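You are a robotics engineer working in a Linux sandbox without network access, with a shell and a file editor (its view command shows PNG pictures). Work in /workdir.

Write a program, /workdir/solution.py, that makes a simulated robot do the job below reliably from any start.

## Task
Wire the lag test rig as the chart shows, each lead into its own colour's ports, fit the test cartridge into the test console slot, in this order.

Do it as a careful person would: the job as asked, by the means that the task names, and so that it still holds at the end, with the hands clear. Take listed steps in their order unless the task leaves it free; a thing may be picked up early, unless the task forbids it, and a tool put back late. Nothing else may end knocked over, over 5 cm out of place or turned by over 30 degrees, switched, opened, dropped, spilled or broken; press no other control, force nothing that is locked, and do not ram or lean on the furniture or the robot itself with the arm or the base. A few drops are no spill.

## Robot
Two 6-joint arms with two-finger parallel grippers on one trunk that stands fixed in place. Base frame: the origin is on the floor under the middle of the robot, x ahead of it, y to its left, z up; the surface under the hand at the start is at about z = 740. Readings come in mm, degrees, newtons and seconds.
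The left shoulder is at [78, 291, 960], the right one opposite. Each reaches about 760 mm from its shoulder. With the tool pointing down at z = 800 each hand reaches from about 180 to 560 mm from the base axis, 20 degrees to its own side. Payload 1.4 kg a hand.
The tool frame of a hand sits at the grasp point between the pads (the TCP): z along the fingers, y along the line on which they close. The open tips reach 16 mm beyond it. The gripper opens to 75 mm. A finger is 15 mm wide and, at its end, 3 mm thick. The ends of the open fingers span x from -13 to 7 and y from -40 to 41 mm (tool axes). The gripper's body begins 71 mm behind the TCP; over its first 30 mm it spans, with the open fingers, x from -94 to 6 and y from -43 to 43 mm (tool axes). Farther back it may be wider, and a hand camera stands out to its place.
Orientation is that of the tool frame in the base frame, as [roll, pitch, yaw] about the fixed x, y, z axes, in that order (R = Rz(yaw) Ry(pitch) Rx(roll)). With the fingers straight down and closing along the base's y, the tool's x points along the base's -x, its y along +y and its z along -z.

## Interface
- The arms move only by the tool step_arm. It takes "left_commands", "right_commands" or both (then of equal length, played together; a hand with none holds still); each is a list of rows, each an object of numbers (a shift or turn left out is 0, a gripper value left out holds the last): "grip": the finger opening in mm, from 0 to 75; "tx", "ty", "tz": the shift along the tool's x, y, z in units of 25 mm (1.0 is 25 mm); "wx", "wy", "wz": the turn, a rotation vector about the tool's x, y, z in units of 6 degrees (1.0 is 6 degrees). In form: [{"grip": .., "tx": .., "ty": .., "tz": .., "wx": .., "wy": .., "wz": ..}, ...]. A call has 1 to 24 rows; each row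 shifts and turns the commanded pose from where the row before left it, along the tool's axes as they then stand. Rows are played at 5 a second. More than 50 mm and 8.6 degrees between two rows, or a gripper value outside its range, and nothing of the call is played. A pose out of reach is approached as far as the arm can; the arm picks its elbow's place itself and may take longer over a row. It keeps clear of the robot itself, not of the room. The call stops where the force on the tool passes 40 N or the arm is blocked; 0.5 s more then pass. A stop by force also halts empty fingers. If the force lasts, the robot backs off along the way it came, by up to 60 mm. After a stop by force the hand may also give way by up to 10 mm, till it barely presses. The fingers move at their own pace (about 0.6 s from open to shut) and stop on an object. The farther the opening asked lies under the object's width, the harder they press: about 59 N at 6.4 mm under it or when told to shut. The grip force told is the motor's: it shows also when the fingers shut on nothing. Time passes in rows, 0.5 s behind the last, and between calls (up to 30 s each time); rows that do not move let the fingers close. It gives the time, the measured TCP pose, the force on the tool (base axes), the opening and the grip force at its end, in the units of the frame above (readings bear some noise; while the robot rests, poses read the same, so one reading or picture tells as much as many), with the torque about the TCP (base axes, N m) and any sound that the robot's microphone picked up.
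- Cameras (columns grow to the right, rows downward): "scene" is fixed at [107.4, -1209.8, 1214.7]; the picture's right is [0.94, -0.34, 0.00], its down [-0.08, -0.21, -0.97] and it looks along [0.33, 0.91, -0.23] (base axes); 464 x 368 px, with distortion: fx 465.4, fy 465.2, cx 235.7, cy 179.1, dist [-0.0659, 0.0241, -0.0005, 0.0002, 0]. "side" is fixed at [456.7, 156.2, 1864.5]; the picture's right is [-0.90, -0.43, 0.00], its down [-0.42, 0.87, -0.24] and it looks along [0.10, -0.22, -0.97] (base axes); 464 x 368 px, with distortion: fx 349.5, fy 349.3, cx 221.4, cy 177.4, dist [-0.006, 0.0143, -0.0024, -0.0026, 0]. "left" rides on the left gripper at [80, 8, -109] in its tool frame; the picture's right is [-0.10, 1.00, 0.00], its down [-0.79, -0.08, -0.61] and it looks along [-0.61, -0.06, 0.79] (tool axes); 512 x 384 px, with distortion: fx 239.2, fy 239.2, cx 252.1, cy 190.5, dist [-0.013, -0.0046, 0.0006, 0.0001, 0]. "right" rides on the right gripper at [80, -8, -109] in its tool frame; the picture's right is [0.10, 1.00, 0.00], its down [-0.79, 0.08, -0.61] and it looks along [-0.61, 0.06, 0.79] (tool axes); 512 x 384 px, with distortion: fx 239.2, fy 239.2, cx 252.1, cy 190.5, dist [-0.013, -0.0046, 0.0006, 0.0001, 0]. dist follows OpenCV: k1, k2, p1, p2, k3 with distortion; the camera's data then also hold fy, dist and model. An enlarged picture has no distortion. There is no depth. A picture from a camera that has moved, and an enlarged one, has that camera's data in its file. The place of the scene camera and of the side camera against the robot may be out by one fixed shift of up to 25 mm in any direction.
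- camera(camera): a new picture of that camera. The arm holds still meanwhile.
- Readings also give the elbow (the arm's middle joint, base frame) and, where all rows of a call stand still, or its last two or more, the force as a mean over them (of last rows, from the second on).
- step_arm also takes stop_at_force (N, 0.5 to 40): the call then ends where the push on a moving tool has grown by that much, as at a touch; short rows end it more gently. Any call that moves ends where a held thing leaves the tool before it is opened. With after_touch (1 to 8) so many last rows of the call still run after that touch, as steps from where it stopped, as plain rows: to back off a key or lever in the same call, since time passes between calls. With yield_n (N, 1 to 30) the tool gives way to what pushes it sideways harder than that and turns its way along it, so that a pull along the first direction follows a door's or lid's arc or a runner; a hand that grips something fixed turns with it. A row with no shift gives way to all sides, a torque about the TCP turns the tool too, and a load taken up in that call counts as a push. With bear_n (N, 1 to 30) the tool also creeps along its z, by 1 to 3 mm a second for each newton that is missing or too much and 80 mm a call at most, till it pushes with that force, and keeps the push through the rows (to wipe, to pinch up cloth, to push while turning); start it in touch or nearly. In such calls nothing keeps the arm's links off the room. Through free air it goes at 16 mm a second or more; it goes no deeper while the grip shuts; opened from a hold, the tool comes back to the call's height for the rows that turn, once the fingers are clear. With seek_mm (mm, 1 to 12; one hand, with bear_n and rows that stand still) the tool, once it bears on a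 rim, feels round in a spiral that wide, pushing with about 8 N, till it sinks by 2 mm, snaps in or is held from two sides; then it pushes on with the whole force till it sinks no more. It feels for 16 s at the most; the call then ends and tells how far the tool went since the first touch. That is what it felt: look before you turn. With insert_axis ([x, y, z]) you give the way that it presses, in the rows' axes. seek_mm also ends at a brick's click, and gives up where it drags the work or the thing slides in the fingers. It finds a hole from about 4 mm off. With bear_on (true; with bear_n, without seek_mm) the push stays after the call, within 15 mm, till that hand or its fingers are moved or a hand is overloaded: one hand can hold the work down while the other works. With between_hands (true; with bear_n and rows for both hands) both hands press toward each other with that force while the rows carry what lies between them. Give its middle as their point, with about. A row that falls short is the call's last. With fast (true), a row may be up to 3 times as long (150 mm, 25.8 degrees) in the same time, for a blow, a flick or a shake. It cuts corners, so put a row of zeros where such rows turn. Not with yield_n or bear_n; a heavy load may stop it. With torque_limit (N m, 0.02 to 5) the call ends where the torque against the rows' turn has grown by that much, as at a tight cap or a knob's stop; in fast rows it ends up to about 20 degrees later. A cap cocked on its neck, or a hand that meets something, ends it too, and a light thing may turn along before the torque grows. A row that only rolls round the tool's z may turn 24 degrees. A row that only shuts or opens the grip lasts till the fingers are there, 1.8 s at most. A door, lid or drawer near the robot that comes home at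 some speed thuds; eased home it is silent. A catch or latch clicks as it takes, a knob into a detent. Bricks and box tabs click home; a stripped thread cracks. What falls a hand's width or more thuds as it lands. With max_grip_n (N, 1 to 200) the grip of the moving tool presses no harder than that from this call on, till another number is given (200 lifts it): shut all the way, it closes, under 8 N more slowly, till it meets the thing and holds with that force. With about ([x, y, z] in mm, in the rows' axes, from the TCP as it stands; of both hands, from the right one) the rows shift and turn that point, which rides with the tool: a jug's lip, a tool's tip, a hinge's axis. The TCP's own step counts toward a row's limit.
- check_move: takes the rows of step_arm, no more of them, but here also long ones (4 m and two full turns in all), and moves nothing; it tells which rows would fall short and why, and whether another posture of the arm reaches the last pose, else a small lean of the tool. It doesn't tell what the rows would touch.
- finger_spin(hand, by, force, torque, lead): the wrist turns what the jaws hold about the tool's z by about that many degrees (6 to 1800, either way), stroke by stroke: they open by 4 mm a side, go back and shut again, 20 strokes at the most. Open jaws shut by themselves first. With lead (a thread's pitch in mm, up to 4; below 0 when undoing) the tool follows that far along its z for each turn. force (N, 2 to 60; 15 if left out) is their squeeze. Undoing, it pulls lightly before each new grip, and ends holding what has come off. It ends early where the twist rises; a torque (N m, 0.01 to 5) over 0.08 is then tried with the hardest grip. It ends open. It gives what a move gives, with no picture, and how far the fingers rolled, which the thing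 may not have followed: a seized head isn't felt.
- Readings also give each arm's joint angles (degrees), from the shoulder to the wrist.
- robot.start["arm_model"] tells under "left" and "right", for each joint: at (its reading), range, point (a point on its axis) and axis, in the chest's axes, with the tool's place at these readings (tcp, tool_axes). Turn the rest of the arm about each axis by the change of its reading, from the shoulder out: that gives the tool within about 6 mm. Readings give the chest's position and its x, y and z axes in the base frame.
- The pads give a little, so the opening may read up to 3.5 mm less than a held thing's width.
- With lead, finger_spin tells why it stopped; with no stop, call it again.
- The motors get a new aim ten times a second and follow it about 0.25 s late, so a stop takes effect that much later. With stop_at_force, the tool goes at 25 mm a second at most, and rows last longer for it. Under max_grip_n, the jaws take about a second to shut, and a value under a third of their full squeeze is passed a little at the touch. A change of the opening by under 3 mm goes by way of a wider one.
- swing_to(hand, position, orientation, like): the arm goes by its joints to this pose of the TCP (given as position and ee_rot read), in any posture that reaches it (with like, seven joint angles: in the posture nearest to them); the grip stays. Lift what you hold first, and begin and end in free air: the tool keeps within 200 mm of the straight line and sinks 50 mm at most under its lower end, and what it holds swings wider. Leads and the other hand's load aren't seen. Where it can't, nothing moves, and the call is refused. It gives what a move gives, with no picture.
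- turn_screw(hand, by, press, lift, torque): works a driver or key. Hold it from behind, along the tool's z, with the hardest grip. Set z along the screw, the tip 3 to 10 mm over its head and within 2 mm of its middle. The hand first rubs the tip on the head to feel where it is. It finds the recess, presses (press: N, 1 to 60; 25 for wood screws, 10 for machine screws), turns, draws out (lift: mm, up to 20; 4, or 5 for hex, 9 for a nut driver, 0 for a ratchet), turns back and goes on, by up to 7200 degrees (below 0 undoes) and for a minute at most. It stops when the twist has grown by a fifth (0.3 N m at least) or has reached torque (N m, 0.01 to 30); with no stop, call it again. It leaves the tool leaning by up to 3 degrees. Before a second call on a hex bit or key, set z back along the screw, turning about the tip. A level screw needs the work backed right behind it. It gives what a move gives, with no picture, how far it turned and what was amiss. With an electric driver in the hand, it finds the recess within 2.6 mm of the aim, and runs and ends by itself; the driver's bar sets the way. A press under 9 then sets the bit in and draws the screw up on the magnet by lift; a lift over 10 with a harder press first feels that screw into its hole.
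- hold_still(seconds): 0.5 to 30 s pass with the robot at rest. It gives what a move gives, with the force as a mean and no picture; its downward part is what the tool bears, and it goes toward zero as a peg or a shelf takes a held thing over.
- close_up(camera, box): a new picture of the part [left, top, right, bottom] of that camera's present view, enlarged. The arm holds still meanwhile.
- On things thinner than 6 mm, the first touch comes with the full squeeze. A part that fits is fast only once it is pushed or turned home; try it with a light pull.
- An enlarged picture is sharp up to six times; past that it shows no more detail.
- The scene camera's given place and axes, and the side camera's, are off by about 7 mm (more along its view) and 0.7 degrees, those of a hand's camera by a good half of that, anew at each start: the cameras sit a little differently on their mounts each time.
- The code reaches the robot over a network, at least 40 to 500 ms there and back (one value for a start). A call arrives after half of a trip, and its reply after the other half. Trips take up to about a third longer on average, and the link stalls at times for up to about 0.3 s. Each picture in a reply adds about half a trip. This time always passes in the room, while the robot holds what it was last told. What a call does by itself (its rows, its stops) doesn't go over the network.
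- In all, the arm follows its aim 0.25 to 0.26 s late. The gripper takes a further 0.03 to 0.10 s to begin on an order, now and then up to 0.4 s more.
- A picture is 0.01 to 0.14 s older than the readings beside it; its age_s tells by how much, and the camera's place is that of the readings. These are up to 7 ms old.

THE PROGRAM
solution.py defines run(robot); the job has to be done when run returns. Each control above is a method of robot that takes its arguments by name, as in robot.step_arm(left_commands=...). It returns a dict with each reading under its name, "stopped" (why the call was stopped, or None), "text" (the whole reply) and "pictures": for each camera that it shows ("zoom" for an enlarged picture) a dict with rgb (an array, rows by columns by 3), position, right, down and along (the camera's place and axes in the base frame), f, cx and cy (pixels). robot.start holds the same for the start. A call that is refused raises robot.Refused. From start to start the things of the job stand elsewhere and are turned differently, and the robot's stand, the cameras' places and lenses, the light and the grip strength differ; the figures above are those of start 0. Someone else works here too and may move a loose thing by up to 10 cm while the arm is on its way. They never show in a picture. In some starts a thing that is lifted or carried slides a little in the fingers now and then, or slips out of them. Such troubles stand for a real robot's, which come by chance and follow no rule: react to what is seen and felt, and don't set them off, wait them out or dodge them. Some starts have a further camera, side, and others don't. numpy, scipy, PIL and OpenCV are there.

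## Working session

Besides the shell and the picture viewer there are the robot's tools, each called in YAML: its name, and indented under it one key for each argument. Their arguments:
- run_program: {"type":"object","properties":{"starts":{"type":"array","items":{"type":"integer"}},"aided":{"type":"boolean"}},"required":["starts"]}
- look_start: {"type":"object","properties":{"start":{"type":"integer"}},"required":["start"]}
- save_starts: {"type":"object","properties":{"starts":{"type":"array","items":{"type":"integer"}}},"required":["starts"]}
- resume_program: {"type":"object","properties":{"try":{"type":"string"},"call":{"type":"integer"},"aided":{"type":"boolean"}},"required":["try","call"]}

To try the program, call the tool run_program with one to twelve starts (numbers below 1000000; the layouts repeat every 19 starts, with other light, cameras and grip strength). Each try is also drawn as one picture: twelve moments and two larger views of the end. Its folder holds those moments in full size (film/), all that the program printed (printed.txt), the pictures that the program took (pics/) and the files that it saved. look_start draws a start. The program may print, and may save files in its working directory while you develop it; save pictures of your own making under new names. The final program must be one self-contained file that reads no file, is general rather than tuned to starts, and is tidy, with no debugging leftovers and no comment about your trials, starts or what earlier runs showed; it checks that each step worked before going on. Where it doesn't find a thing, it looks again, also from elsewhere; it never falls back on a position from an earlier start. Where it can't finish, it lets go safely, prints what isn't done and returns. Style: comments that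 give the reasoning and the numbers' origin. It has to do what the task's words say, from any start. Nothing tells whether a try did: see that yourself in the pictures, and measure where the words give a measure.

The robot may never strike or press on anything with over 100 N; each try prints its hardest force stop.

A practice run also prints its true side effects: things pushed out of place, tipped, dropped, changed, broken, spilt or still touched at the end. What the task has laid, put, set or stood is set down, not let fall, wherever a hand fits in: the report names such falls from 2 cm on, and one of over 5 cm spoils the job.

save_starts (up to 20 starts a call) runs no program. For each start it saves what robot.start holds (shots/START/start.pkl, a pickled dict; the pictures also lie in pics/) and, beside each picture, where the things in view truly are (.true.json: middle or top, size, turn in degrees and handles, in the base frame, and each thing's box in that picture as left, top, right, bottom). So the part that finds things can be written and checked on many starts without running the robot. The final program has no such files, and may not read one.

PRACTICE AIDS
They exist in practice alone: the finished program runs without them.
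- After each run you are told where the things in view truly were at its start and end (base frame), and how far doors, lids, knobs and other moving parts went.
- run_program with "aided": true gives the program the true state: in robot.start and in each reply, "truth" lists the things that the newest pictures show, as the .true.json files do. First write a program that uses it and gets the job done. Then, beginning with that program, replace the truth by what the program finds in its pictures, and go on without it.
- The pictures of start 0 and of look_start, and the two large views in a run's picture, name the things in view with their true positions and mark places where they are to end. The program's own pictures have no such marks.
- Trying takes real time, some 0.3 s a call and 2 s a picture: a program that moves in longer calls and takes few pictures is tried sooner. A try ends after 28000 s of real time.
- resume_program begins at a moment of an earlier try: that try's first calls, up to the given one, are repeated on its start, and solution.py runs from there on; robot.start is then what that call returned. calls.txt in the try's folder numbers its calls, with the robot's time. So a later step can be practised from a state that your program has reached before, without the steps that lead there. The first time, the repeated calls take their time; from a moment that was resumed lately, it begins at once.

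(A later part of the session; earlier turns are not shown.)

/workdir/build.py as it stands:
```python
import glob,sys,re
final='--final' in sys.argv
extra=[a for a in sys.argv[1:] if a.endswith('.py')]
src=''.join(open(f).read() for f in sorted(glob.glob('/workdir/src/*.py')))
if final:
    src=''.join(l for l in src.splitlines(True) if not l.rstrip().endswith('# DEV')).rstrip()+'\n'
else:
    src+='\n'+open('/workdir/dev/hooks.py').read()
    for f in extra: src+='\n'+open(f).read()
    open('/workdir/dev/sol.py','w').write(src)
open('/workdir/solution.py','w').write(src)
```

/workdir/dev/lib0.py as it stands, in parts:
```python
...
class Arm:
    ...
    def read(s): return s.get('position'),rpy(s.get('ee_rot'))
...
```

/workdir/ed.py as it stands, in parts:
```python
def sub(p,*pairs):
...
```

```bash
cd /workdir && python3 build.py --final && python3 dev/lint.py; wc -l solution.py; grep -n -i -E "DEV|log\(|ckpt|dbg|pickle|open\(|truth|trial|earlier run|layout|todo" solution.py; python3 -m pyflakes solution.py 2>/dev/null; sed -n 1,140p solution.py
```

```text
unused global PIN
unused global COLLAR
unused global RELIEF
UNDEFINED attempt trouble
default never overridden __init__ loose
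2183 lines; over 120: []
2182 solution.py
"""Wire the lag test rig (seven leads, fourteen plugs), then fit the test cartridge.

The arms' readings are some degrees off, so the program first calibrates both arms on the rig's
own port rings, with the hand cameras. It stands the cartridge out of the leads' way and plans an
order of the leads. Each plug is measured where it lies, again in the fingers, and is then steered
to its hole in an enlarged picture that shows pin and ring together. Only when all ports are seen
to hold their plugs does the cartridge go into its slot.

Lengths are mm, angles degrees, forces N. Sizes of things were measured in enlarged pictures;
where things stand is always found anew.
"""
import collections
import contextlib
import functools
import itertools

import cv2
import numpy as np
from scipy import ndimage
from scipy.spatial import ConvexHull, cKDTree

X, Y, Z = np.eye(3)

# ---------------------------------------------------------------------------- the things' sizes
# The rig's frame: origin on the bench under the first port, x into the fronts, y to the left.
# The ports in the chart's order, with each one's distance to the right of the first.
PORTS = [("yellow", 0), ("white", 36),
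         ("yellow", 135), ("white", 169), ("green", 219), ("blue", 253), ("red", 287),
         ("green", 357), ("blue", 391), ("red", 425), ("black", 487), ("purple", 523),
         ("black", 600), ("purple", 636)]
PORT_HEIGHT = 29.5
# Radii at which a port changes colour: hole, metal rim, casing, coloured ring, grey border.
RING_EDGES = np.array([2.3, 2.9, 4.5, 8.3, 9.1])
# Hues with the bench balanced to BENCH_RGB; white and black are told by brightness.
HUES = {"red": 2, "yellow": 49, "green": 128, "blue": 226, "purple": 274}
COLOURS = list(dict(PORTS))
BENCH_RGB = np.array([0.54, 0.50, 0.43], np.float32)


def ports_of(colour):
    return [index for index, port in enumerate(PORTS) if port[0] == colour]


class Failed(Exception):
    """A step did not work; the message says what was seen or felt."""


# ------------------------------------------------------------------------------------- geometry
def rot(vector):
    """Rotation matrix of a rotation vector in degrees."""
    return cv2.Rodrigues(np.radians(np.asarray(vector, float)))[0]


def rotvec(matrix):
    """Rotation vector in degrees; cv2 rounds tiny turns to zero, so those are read off directly."""
    sine = (matrix - matrix.T)[[2, 0, 1], [1, 2, 0]] / 2
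    small = norm(sine) < 1e-3 and np.trace(matrix) > 0
    return np.degrees(sine if small else cv2.Rodrigues(matrix)[0].ravel())


def norm(v):
    return np.linalg.norm(v, axis=-1)


def unit(v):
    return v / np.maximum(norm(v), 1e-9)[..., None]


def wrap(angle):
    return (angle + 180) % 360 - 180


def ramp(value, zero, one):
    """0 at the first limit, 1 at the second, and level beyond them."""
    return np.clip((value - zero) / (one - zero), 0, 1)


def heading(v):
    return np.degrees(np.arctan2(v[1], v[0]))


def level(yaw):
    """The level unit vector with that heading."""
    return np.array([np.cos(np.radians(yaw)), np.sin(np.radians(yaw)), 0.0])


def orthonormal(matrix):
    u, _, v = np.linalg.svd(matrix)
    return u @ v


def hand_axes(pitch, yaw=0.0):
    """Tool axes with the fingers raised by pitch from straight down toward the heading yaw."""
    return rot(yaw * Z) @ rot(-pitch * Y) @ np.diag([-1.0, 1.0, -1.0])


def putting(point, target, axes):
    """The hand's pose, with these axes, that puts a point of the tool frame on target."""
    return target - axes @ point, axes


def grid(origin, axis_a, values_a, axis_b, values_b):
    """Points of a plane: rows run along axis_a, columns along axis_b."""
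    return origin + values_a[:, None, None] * axis_a + values_b[None, :, None] * axis_b


def plan_distance(points, others):
    """Each point's distance, seen from above, from the nearest of the others; 100 at most."""
    return np.minimum(cKDTree(others[:, :2]).query(points[..., :2])[0], 100)


def box_corners(low, high):
    return np.array(list(itertools.product(*zip(low, high))), float)


# --------------------------------------------------------------------------------------- an arm
JOINTS = [0, 1, 3, 4, 5, 6]                     # the third of the seven listed joints is a dummy
# Identified from the gap between commanded and read angles, in free air and pressing on the bench.
STIFFNESS = np.radians([80, 80, 80, 10, 10, 10])            # N m per degree
FRICTION = np.array([0.35, 1.3, 0.9, 0.65, 0.6, 0.6])       # degrees of lag before a joint moves
DAMPING = np.array([0, 0, 0, 0.15, 0.15, 0.15])             # s by which the wrist trails the rest
# Identified by comparing the readings with camera poses from pictures: behind the motor each
# joint has some play (degrees) and gives elastically (degrees per N m).
PLAY = np.array([0.14, 0, 0, 0, 0.2, 0.05])
GIVE = np.array([0.06, 0.035, 0.02, 0.2, 0.2, 0.5])
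# At rest a joint sticks, and then jumps. The smallest steps come from a kick of one row: the step
# is KICK_GAIN times what the kick has over KICK, at least LEAST_STEP, give or take STEP_SCATTER.
KICK = np.array([1.0, 2.4, 1.65, 1.35, 1.15, 1.15])
KICK_GAIN = np.array([0.6, 0.5, 0.75, 0.52, 0.53, 0.55])
LEAST_STEP = np.array([0.1, 0.18, 0.3, 0.2, 0.17, 0.2])
STEP_SCATTER = np.array([0.12, 0.15, 0.25, 0.12, 0.12, 0.2])
MOST_BIAS = np.array([1.0, 1.5, 2, 4, 4, 1])                # degrees; about 4 N at the fingers
ROW_TIME = 0.2
# A finger as convex pieces, by their corners: tool x, distance out from the pad's face, tool z.
# First the pad and the rounded tip behind it, which are exact; then the rest, which is generous.
FINGER = [[(5.2, 0, 13.8), (-5.7, 0, 13.8), (-27.1, 0, -10.8), (5.2, 1, 13.8), (5.2, 4, -20.8)],
          [(5.2, 1.65, 14.75), (5.2, 2.35, 14.65), (5.2, 3.1, 13.6), (5.2, 9.3, -20.8),
           (5.2, 1, 13.8), (5.2, 1, -20.8)],
          [(6, 0, -20), (6, 9.3, -20), (-27, 0, -10), (-27, 8, -10), (6, 0, -71), (6, 25, -52),
           (6, 25, -71), (-94, 0, -52), (-94, 25, -52), (-94, 25, -71)]]
```

```bash
cd /workdir && grep -v "# DEV" src/d_rig.py
```

```text
# ---------------------------------------------------------------- the rig, and calibration on it
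class Rig:
    """Where the rig stands and how both arms misread: one least-squares fit to all sightings."""

    # Spread of the unknowns before any picture. The rig: x, y, bench height, heading. An arm: as
    # Arm.errors, from the robot's description (2 to 6 degrees in all; camera 4 mm, 0.4 degrees).
    RIG_SPREAD = [100, 300, 4, 10]
    ARM_SPREAD = [0.5, 0.5, 0.5, 2, 2, 2] + [3] * 3 + [0.4] * 3 + [4, 6, 3]
    WOBBLE = np.array([0.04, 0.03, 0.03, 0.05, 0.07, 0.07])     # what the arm's model leaves over
    SLACK = np.array([0.12, 0.04, 0.04, 0.08, 0.2, 0.1])        # the same after a quick move

    def __init__(self, arms):
        self.arms = arms
        self.guess = np.array([550.0, 340, 737, 0])   # at the edge of reach, on the bench, facing us
        self.pose = self.guess.copy()
        self.sightings = []
        self.bench_rgb = {}

    @property
    def axes(self):
        return rot(self.pose[3] * Z)

    @property
    def bench(self):
        return self.pose[2]

    def world(self, points):
        return self.pose[:3] + np.asarray(points, float) @ self.axes.T

    def local(self, points):
        return (points - self.pose[:3]) @ self.axes

    def port(self, index):
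        return self.world([0, -PORTS[index][1], PORT_HEIGHT])

    def balanced(self, picture):
        """The picture with its camera's colour cast and brightness taken out."""
        return picture.rgb / self.bench_rgb[picture.arm] * BENCH_RGB

    def learn_bench_colour(self, picture):
        points = grid(picture.eye * [1, 1, 0] + self.bench * Z, X, np.arange(0, 250, 3.0),
                      Y, np.arange(-120, 120, 3.0))
        pixels = picture.project(points)
        seen = (picture.sample(pixels, picture.clear(6)) > 0.99) & (self.local(points)[..., 0] < -50)
        self.bench_rgb[picture.arm] = np.median(picture.sample(pixels)[seen], 0)

    def linearise(self, picture, points, pixels, on_tool):
        """Pixel misses of one sighting, and their slopes by the unknowns and by the wobble."""
        arm = picture.arm
        picture.wobble = np.zeros(6)
        picture.place()
        at = picture.from_tool(points) if on_tool else self.world(points)
        seen = picture.project(at)
        by_point = np.stack([picture.project(at + 0.01 * axis) - seen for axis in (X, Y, Z)], -1) * 100

        def turning(axes, centres):
            return np.radians(np.cross(axes, at[:, None] - centres)).transpose(0, 2, 1)

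        slopes = np.zeros((len(at), 2, 4 + 15 * len(self.arms)))
        by_joint, by_base = np.zeros((len(at), 2, 6)), -by_point * (not on_tool)
        if not on_tool:
            by_joint = -by_point @ turning(picture.joint_axes, picture.joint_points)
            slopes[..., :4] = np.dstack([by_point, by_point @ turning(Z[None], self.pose[:3])])
        first = 4 + 15 * self.arms.index(arm)
        slopes[..., first:first + 15] = np.dstack(
            [by_joint - by_base @ arm.start_levers, -by_point @ picture.tool,
             -by_point @ turning(picture.tool.T, picture.eye), by_base])
        return (pixels - seen).ravel(), slopes.reshape(2 * len(at), -1), by_joint.reshape(-1, 6)

    def add(self, picture, points, pixels, noise, on_tool=False):
        """Take in points (rig frame, or tool frame) seen at pixels, and fit everything anew."""
        self.sightings.append((picture, np.array(points, float), np.array(pixels), noise, on_tool,
                               np.ones(2 * len(points))))
        spread = np.array(self.RIG_SPREAD + self.ARM_SPREAD * len(self.arms)) + 1e-4
        for round_ in range(8):
            now = np.concatenate([self.pose - self.guess] + [arm.errors for arm in self.arms])
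            normal, pull, parts = np.diag(spread ** -2), -now / spread ** 2, []
            for shot, where, seen, sigma, fixed, trust in self.sightings:
                miss, slopes, by_joint = self.linearise(shot, where, seen, fixed)
                weight = np.linalg.inv(np.diag(sigma ** 2 / trust)
                                       + by_joint * self.WOBBLE ** 2 @ by_joint.T)
                normal += slopes.T @ weight @ slopes
                pull += slopes.T @ weight @ miss
                parts.append((miss, slopes, by_joint, weight))
            step = np.linalg.solve(normal, pull)
            self.pose = self.pose + step[:4]
            for arm, change in zip(self.arms, step[4:].reshape(-1, 15)):
                arm.errors = arm.errors + change
            change = 0
            for (shot, _, _, sigma, _, trust), (miss, slopes, by_joint, weight) in zip(self.sightings, parts):
                miss = miss - slopes @ step
                shot.wobble = self.WOBBLE ** 2 * (by_joint.T @ weight @ miss)
                shot.place()
                if round_:                      # a ring that was mistaken loses its say
                    new = 1 / (1 + ((miss - by_joint @ shot.wobble) / (3 * sigma)) ** 2)
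                    change, trust[:] = max(change, abs(new - trust).max()), new
            if round_ and abs(step).max() < 0.05 and change < 0.1:
                break

    def match_rings(self, picture, depth):
        """Pixels of coloured rings by port index, found without knowing where the rig stands.

        The picture is redrawn on a plane that far behind the supposed fronts. However wrong the
        pose, the row of rings then maps to the ports' spacing by a projective map of a line,
        which any three of them fix.
        """
        _, across, up = self.axes.T
        foot = self.world([depth, self.local(picture.eye)[1], 0])
        points = grid(foot, up, np.arange(-40.0, 100), -across, np.arange(-420.0, 420))
        pixels = picture.project(points)
        front = picture.sample(pixels, self.balanced(picture) * picture.clear(4)[..., None])
        radius = np.hypot(*np.mgrid[-15:16, -15:16])
        ring, around = (radius > 4.5) & (radius < 8.3), (radius > 11) & (radius < 15) | (radius < 2)
        kernel = (ring / ring.sum() - 2 * around / around.sum()).astype(np.float32)
        spots = []
        for colour, hue in HUES.items():
            score = cv2.filter2D(hue_strength(front, hue), -1, kernel)
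            spots += [(colour, spot) for spot in peaks(score, 0.2, 21)[:4]]
        pairs = [(index, spot) for colour, spot in spots
                 for index, port in enumerate(PORTS) if port[0] == colour]
        if len(pairs) < 8:
            return {}
        along = np.array([PORTS[index][1] for index, _ in pairs], float)
        row, column = np.array([spot for _, spot in pairs], float).T
        best, best_score = [], 0
        for three in map(list, itertools.combinations(np.argsort(along), 3)):
            ratio = np.diff(column[three]) / np.maximum(np.diff(along[three]), 1e-6)
            if ratio.min() < 0.6 or ratio.max() > 1.6:
                continue
            s, u = along[three], column[three]
            a, b, c = np.linalg.solve(np.c_[s, np.ones(3), -s * u], u)
            line = np.polyfit(u, row[three], 1)
            miss = np.hypot((a * along + b) / (c * along + 1) - column, np.polyval(line, column) - row)
            score = np.maximum(1 - (miss / 4) ** 2, 0).sum()
            if score > best_score and abs(line[0]) < 0.25 and abs(c) < 1e-3:
                best, best_score = np.flatnonzero(miss < 4), score
        return {pairs[k][0]: pixels[pairs[k][1]] for k in best} if len(best) >= 5 else {}

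    def fit_ring(self, picture, index, clear, reach):
        """Where on the front a port's middle shows, looked for within reach mm, or None.

        The middle is the point about which six rings of one colour each explain the patch best.
        """
        _, across, up = self.axes.T
        centre = self.port(index)
        scale = picture.scale(centre)
        pitch, blur = max(0.2, 0.5 / scale), max(0.12, 0.75 / scale)
        steps = np.arange(-10.5 - reach, 10.5 + reach, pitch)
        pixels = picture.project(grid(centre, across, steps, up, steps))
        seen = picture.sample(pixels, clear) > 0.99
        colours = picture.sample(pixels)[seen]
        places = np.stack(np.meshgrid(steps, steps, indexing="ij"), -1)[seen]
        enough = 0.22 * np.pi * (10.5 / pitch) ** 2

        def explain(middle, softness, stride=1, trust=None):
            offset = places[::stride] - middle
            radius = norm(offset)
            inside = radius < 10.5
            if inside.sum() * stride < enough:
                return None
            offset, radius, values = offset[inside], radius[inside], colours[::stride][inside]
            edge = np.tanh((radius[:, None] - RING_EDGES) / (1.25 * softness))
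            basis = np.c_[edge, np.ones(len(edge))]
            weighted = basis.T * (1 if trust is None else trust[inside])
            levels = np.linalg.solve(weighted @ basis + np.diag([0.3] * 5 + [0]), weighted @ values)
            rest = values - basis @ levels
            slope = (1 - edge ** 2) / (1.25 * softness) @ levels[:5]
            return rest.var(0).sum() / (values.var(0).sum() + 1), inside, rest, slope, unit(offset)

        shifts = np.arange(-reach, reach + 0.1, 0.75)
        tried = [(explain(np.array(m), max(blur, 0.4), 3), m) for m in itertools.product(shifts, shifts)]
        tried = [(fit[0], m) for fit, m in tried if fit is not None]
        if not tried:
            return None
        middle, trust = np.array(min(tried)[1]), np.ones(len(places))
        for softness in [max(blur, 0.4)] * 3 + [blur] * 5:
            fit = explain(middle, softness, trust=trust)
            if fit is None:
                return None
            unexplained, inside, rest, slope, outward = fit
            trust[inside] = 1 / (1 + (norm(rest) / (4 * np.median(norm(rest)))) ** 2)
            normal = outward.T * (trust[inside] * (slope ** 2).sum(1)) @ outward + np.eye(2)
            middle = middle - np.linalg.solve(normal, outward.T @ (trust[inside] * (slope * rest).sum(1)))
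        if unexplained > 0.35 or abs(middle).max() > reach + 0.75:
            return None
        return centre + middle[0] * across + middle[1] * up

    def sight(self, picture):
        """Improve the calibration with the rings in a picture; returns the ports that were seen."""
        depths = (0, -25, 25) if self.sightings else (0, -30, 30, -60, 60, -90, -120)
        rough = max((self.match_rings(picture, depth) for depth in depths), key=len)
        if rough:                               # this only brings the fit near enough for the fine search
            self.add(picture, [self.local(self.port(i)) for i in rough], list(rough.values()), 1.5)
            self.sightings.pop()
        elif not any(shot.arm is picture.arm for shot, *_ in self.sightings):
            return []
        clear = picture.clear(5)
        found = {}
        for index in range(len(PORTS)):
            sight_line = self.port(index) - picture.eye
            pixel = picture.project(self.port(index))
            facing = unit(sight_line) @ self.axes[:, 0]
            if facing > 0.45 and norm(sight_line) < 480 and np.all(abs(pixel / picture.size - 0.5) < 0.5):
                found[index] = self.fit_ring(picture, index, clear, 3.0)
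        found = {index: picture.project(at) for index, at in found.items() if at is not None}
        if found:
            noise = 0.25 + 0.06 * picture.scale(self.port(min(found)))
            self.add(picture, [self.local(self.port(i)) for i in found], list(found.values()), noise)
        return list(found)

    def align(self, picture, plugged):
        """Correct one picture's pose by all the coloured rings and wired plugs in it.

        After a quick move the joints lie anywhere in their play, which shifts a view by up to 3 mm.
        """
        nearest = min(range(len(PORTS)), key=lambda index: norm(picture.project(self.port(index)) - picture.size / 2))
        scale, rgb, clear = picture.scale(self.port(nearest)), self.balanced(picture), picture.clear(2)
        reach, score, full = int(6 * scale), 0, 0
        for colour, hue in HUES.items():
            rings = [[self.port(index) + radius * CIRCLE for index in ports_of(colour)] for radius in RING_EDGES[2:4]]
            plugs = [piece for index in ports_of(colour) if index in plugged
                     for piece in plug_pieces(self.port(index) + plugged[index] * X, self.axes)[BODY:]]
            drawn = np.maximum(picture.cover(rings[1], 0) - picture.cover(rings[0], 0), picture.cover(plugs, 0))
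            fine, coarse = (cv2.GaussianBlur(drawn.astype(np.float32), (0, 0), blur * scale) for blur in (0.5, 2))
            shown = np.pad(np.minimum(hue_strength(rgb, hue), 0.5) * clear, reach).astype(np.float32)
            score = score + cv2.matchTemplate(shown, (fine - coarse) * clear, cv2.TM_CCORR)
            full += 0.5 * ((fine - coarse) * fine * clear).sum()
        score = cv2.resize(score, None, fx=5, fy=5, interpolation=cv2.INTER_LANCZOS4)
        shift = (np.array(cv2.minMaxLoc(score)[3]) - 2) / 5 - reach
        if score.max() > max(0.35 * full, 4 * scale ** 2):
            at = self.port(nearest)[None]
            slopes = self.linearise(picture, self.local(at), picture.project(at), False)[2] * self.SLACK
            picture.wobble = self.SLACK * np.linalg.lstsq(slopes, shift, rcond=None)[0]
            picture.place()
```

```bash
cd /workdir && python3 - <<'EOF'
import sys;sys.path.insert(0,'dev')
from ed import sub
import numpy as np
print(np.linalg.LinAlgError.__mro__)
sub('d_rig',
'''        self.guess = np.array([550.0, 340, 737, 0])   # at the edge of reach, on the bench, facing us
''','''        # The fit's first value: at the edge of reach, facing us. Nothing is touched till the rings are found.
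        self.guess = np.array([550.0, 340, 737, 0])
''')
sub('m_job',
'''            except Failed as trouble:
''','''            except (Failed, self.robot.Refused, ValueError) as trouble:     # the last: too little seen for a fit
''')
EOF
python3 build.py --final && python3 dev/lint.py && python3 -c "
import ast;ast.parse(open('solution.py').read());import solution;print('ok')" && cp solution.py final_v1.py && grep -v "# DEV" src/h_scene.py | head -150
```

```text
(<class 'numpy.linalg.LinAlgError'>, <class 'ValueError'>, <class 'Exception'>, <class 'BaseException'>, <class 'object'>)
unused global PIN
unused global COLLAR
unused global RELIEF
UNDEFINED attempt trouble
default never overridden __init__ loose
2184 lines; over 120: []
ok
# ------------------------------------------------------------------ the leads in three dimensions
class Scene:
    """The leads about a point, from pictures of one hand's camera taken from different places.

    The leads are stiff: wired ones hang in the air, and so may a loose plug. One picture will do
    only while everything still lies on the bench.
    """

    def __init__(self, place, centre, pictures):
        self.plugged, self.centre, self.pictures = place.plugged, centre, pictures
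        self.rig = rig = place.rig
        self.maps, self.bare = [], []           # by picture and colour: where it is, and surely is not
        rings = [rig.port(index) + 10 * CIRCLE for index in range(len(PORTS))]
        for picture in pictures:
            rig.align(picture, self.plugged)
            maps, clear = colour_maps(rig.balanced(picture), picture.focal[0] / 250), picture.clear(2)
            # The rings would pass for leads, and so would the dark or pale fronts for black or white.
            tops, fronts = (1 - picture.cover(rings + [rig.world(box_corners((-2, -690, z), (200, 50, 70)))], 0)
                            for z in (48, 0))
            seen = {colour: clear * (tops if colour in HUES else fronts) for colour in COLOURS}
            self.maps.append({colour: maps[colour] * seen[colour] for colour in COLOURS})
            free = 1 - np.max(list(self.maps[-1].values()), 0)
            self.bare.append({colour: free * seen[colour] for colour in COLOURS})

    def shows(self, colour, points):
        """For a two-dimensional array of points: 1 where all pictures show that colour, -1 where none can."""
        return np.mean([picture.sample(picture.project(points), maps[colour] - bare[colour])
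                        for picture, maps, bare in zip(self.pictures, self.maps, self.bare)], 0)

    def views(self, colour):
        """The pictures, each with a mask of what is not hidden by the fingers or another lead."""
        return [(picture, picture.clear(1) * (np.max([maps[c] for c in HUES if c != colour], 0) < 0.9))
                for picture, maps in zip(self.pictures, self.maps)]

    def loose_plugs(self, colour, known=(), least=1.7):
        """The plugs of that colour that are in no port, surest first; known ones are tried as well.

        Plugs score 2.4, or about 1.8 under other leads; bundles of cable seldom pass 1.6.
        """
        rig, heights, found = self.rig, np.arange(0, 66, 1.5), []
        guesses = [(FAINTEST_PLUG, plug) for plug in known]
        along = rig.local(self.centre)[1] + np.arange(-230, 230, 1.5)
        region = rig.world(grid(PLUG_RADIUS * Z, X, np.arange(-340, 30, 1.5), Y, along[along > -PORTS[-1][1] - 150]))
        spread = [4, 4, 4, 8, 12] if len(self.pictures) > 1 else [4, 4, 1.5, 6, 3]
        wired = [piece for index in ports_of(colour) if index in self.plugged
                 for piece in plug_pieces(rig.port(index) + self.plugged[index] * X, rig.axes)]

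        def body(plug):
            return plug[:3] + patch(range(20, 41, 4), (-4, 0, 4)) @ plug_axes(*plug[3:]).T

        for picture, maps in zip(self.pictures, self.maps):
            scale = picture.scale(self.centre)
            own = maps[colour] * (1 - picture.cover(wired, 2 * scale))
            # A cable across a plug cuts it in two; such gaps are bridged.
            across = cv2.dilate(np.max([maps[other] for other in COLOURS if other != colour], 0), disc(1.2 * scale))
            own = np.maximum(own, across * cv2.morphologyEx(own, cv2.MORPH_CLOSE, disc(8 * scale)))
            for score, plug in find_plugs(picture, own, maps["yellow"], region):
                # Slide it up the line of sight till the other pictures show it too.
                ray = (picture.eye - plug[:3]) / (picture.eye - plug[:3])[2]
                agreed = self.shows(colour, body(plug) + heights[:, None, None] * ray).mean(1)
                plug[:3] += heights[(agreed - heights / 300).argmax()] * ray
                if agreed.max() > 0.2:
                    guesses.append((score, plug))
        for score, plug in sorted(guesses, key=lambda guess: -guess[0]):
            if all(sure < 2.2 or norm(plug[:3] - other[:3]) > 9 for sure, other in found):
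                fit = Fit(self.views(colour), lying, plug_outline, plug, spread, 3)
                score += fit.share() + self.shows(colour, body(fit.values)[None]).mean() / 2
                if score > least and fit.share() > least / 3.1 and not self.in_a_port(fit.values):
                    found.append((score, fit.values))
        plugs = [plug for _, plug in sorted(found, key=lambda item: -item[0])]
        return [plug for k, plug in enumerate(plugs)
                if all(norm((plug[:3] - other[:3]) @ plug_axes(*other[3:]) / [30, 9, 15]) > 1 for other in plugs[:k])]

    def in_a_port(self, plug):
        return any(norm((plug[:3] - self.rig.port(index) + 20 * X) / [12, 4, 5]) < 1 for index in range(len(PORTS)))

    def depth_in(self, index):
        """How deep a plug's pin is in that port; None if no plug of its colour shows there."""
        def place(_, values):
            return self.rig.port(index) + self.rig.axes @ values, self.rig.axes

        def edges(picture, tip, axes):
            points, normals, parts = plug_outline(picture, tip, axes)
            return points[parts >= BODY], normals[parts >= BODY], parts[parts >= BODY]

        colour = PORTS[index][0]
        fit = max((Fit(self.views(colour), place, edges, [depth, 0, 0], [4, 0.7, 0.5], 2.5)
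                   for depth in (PIN_LENGTH, 10, 6)), key=Fit.share)
        rear = self.rig.port(index) + grid(fit.values, -X, np.arange(30.0, 51), Y, np.array([-1.5, 1.5]))
        # A plug scores 1 or more, an empty port 0.4 at most.
        return fit.values[0] if fit.share() + self.shows(colour, rear).mean() / 2 > 0.72 else None

    def cables(self):
        """Points on all leads but for the wired plugs, and each one's colour.

        A point belongs to a lead if all three pictures show its colour there, or two do and it is
        hidden in the third. On each of the first picture's lines of sight the best match is taken.
        """
        x, y, _ = self.rig.local(self.centre)
        plan = grid(y * Y, X, np.arange(x - 130, min(x + 140, 0), 2), Y, np.arange(-160.0, 160, 2))
        feet, heights, eye = self.rig.world(plan.reshape(-1, 1, 3)), np.arange(1.5, 66, 1.5), self.pictures[0].eye
        points = feet + heights[:, None] * (eye - feet) / (eye[2] - self.rig.bench)
        pixels, found = [picture.project(points) for picture in self.pictures], []
        for colour in COLOURS:
            match = -heights / 300              # in doubt, a cable lies low
            for picture, maps, bare, at in zip(self.pictures, self.maps, self.bare, pixels):
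                own = sum(share * cv2.GaussianBlur(maps[colour], (0, 0), blur * picture.scale(self.centre))
                          for share, blur in ((0.85, 1.0), (0.3, 4.0)))
                match = match + np.maximum(picture.sample(at, own), 0.45 * (1 - picture.sample(at, bare[colour])))
            best = points[range(len(points)), match.argmax(1)][match.max(1) > 2.1]
            for index in set(ports_of(colour)) & set(self.plugged):
                port = self.rig.port(index)
                best = best[np.any(abs(best - port)[:, :2] > [40, 14], axis=1)]
                # Against the fronts a wired cable may not show; it runs from its plug to where it does.
                raised = np.vstack([best[(best[:, 2] > port[2] - 12) & (best[:, 0] < port[0] - 60)], port - 105 * X])
                best = np.vstack([best, np.linspace(port - 40 * X, raised[norm(raised - port + 40 * X).argmin()], 20)])
            found.append(best)
        return np.vstack(found), np.repeat(COLOURS, list(map(len, found)))


def trace(plug, cable, eye, bench):
    """A lead's middle line, by the millimetre from the plug's tip back, given points of its cable.

    Their heights are unsure, but the stiff cable starts at the plug's slope and only slowly levels
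    out; so they are slid to that height along their lines of sight from the eye.
    """
    tip, axes = lying(None, plug)
    line, way = list(tip - np.arange(52)[:, None] * axes[:, 0]), -axes[:, 0]
    while len(line) < 120:
        end = np.maximum(line[-1] + 4 * way * [1, 1, 0.85], [-np.inf, -np.inf, bench + CABLE_RADIUS])
        slid = eye + (cable - eye) * (end[2] - eye[2]) / (cable[:, 2:] - eye[2])
        weights = (norm(slid - end) < 4.5) / (1 + (norm(slid - cable) / 8) ** 2)
        step = unit(end + weights @ (slid - end) / (2 * weights.sum() + 1e-6) - line[-1])
        line += list(line[-1] + np.arange(1, 5)[:, None] * step)
        way = unit(way + step)
    return np.array(line)
```

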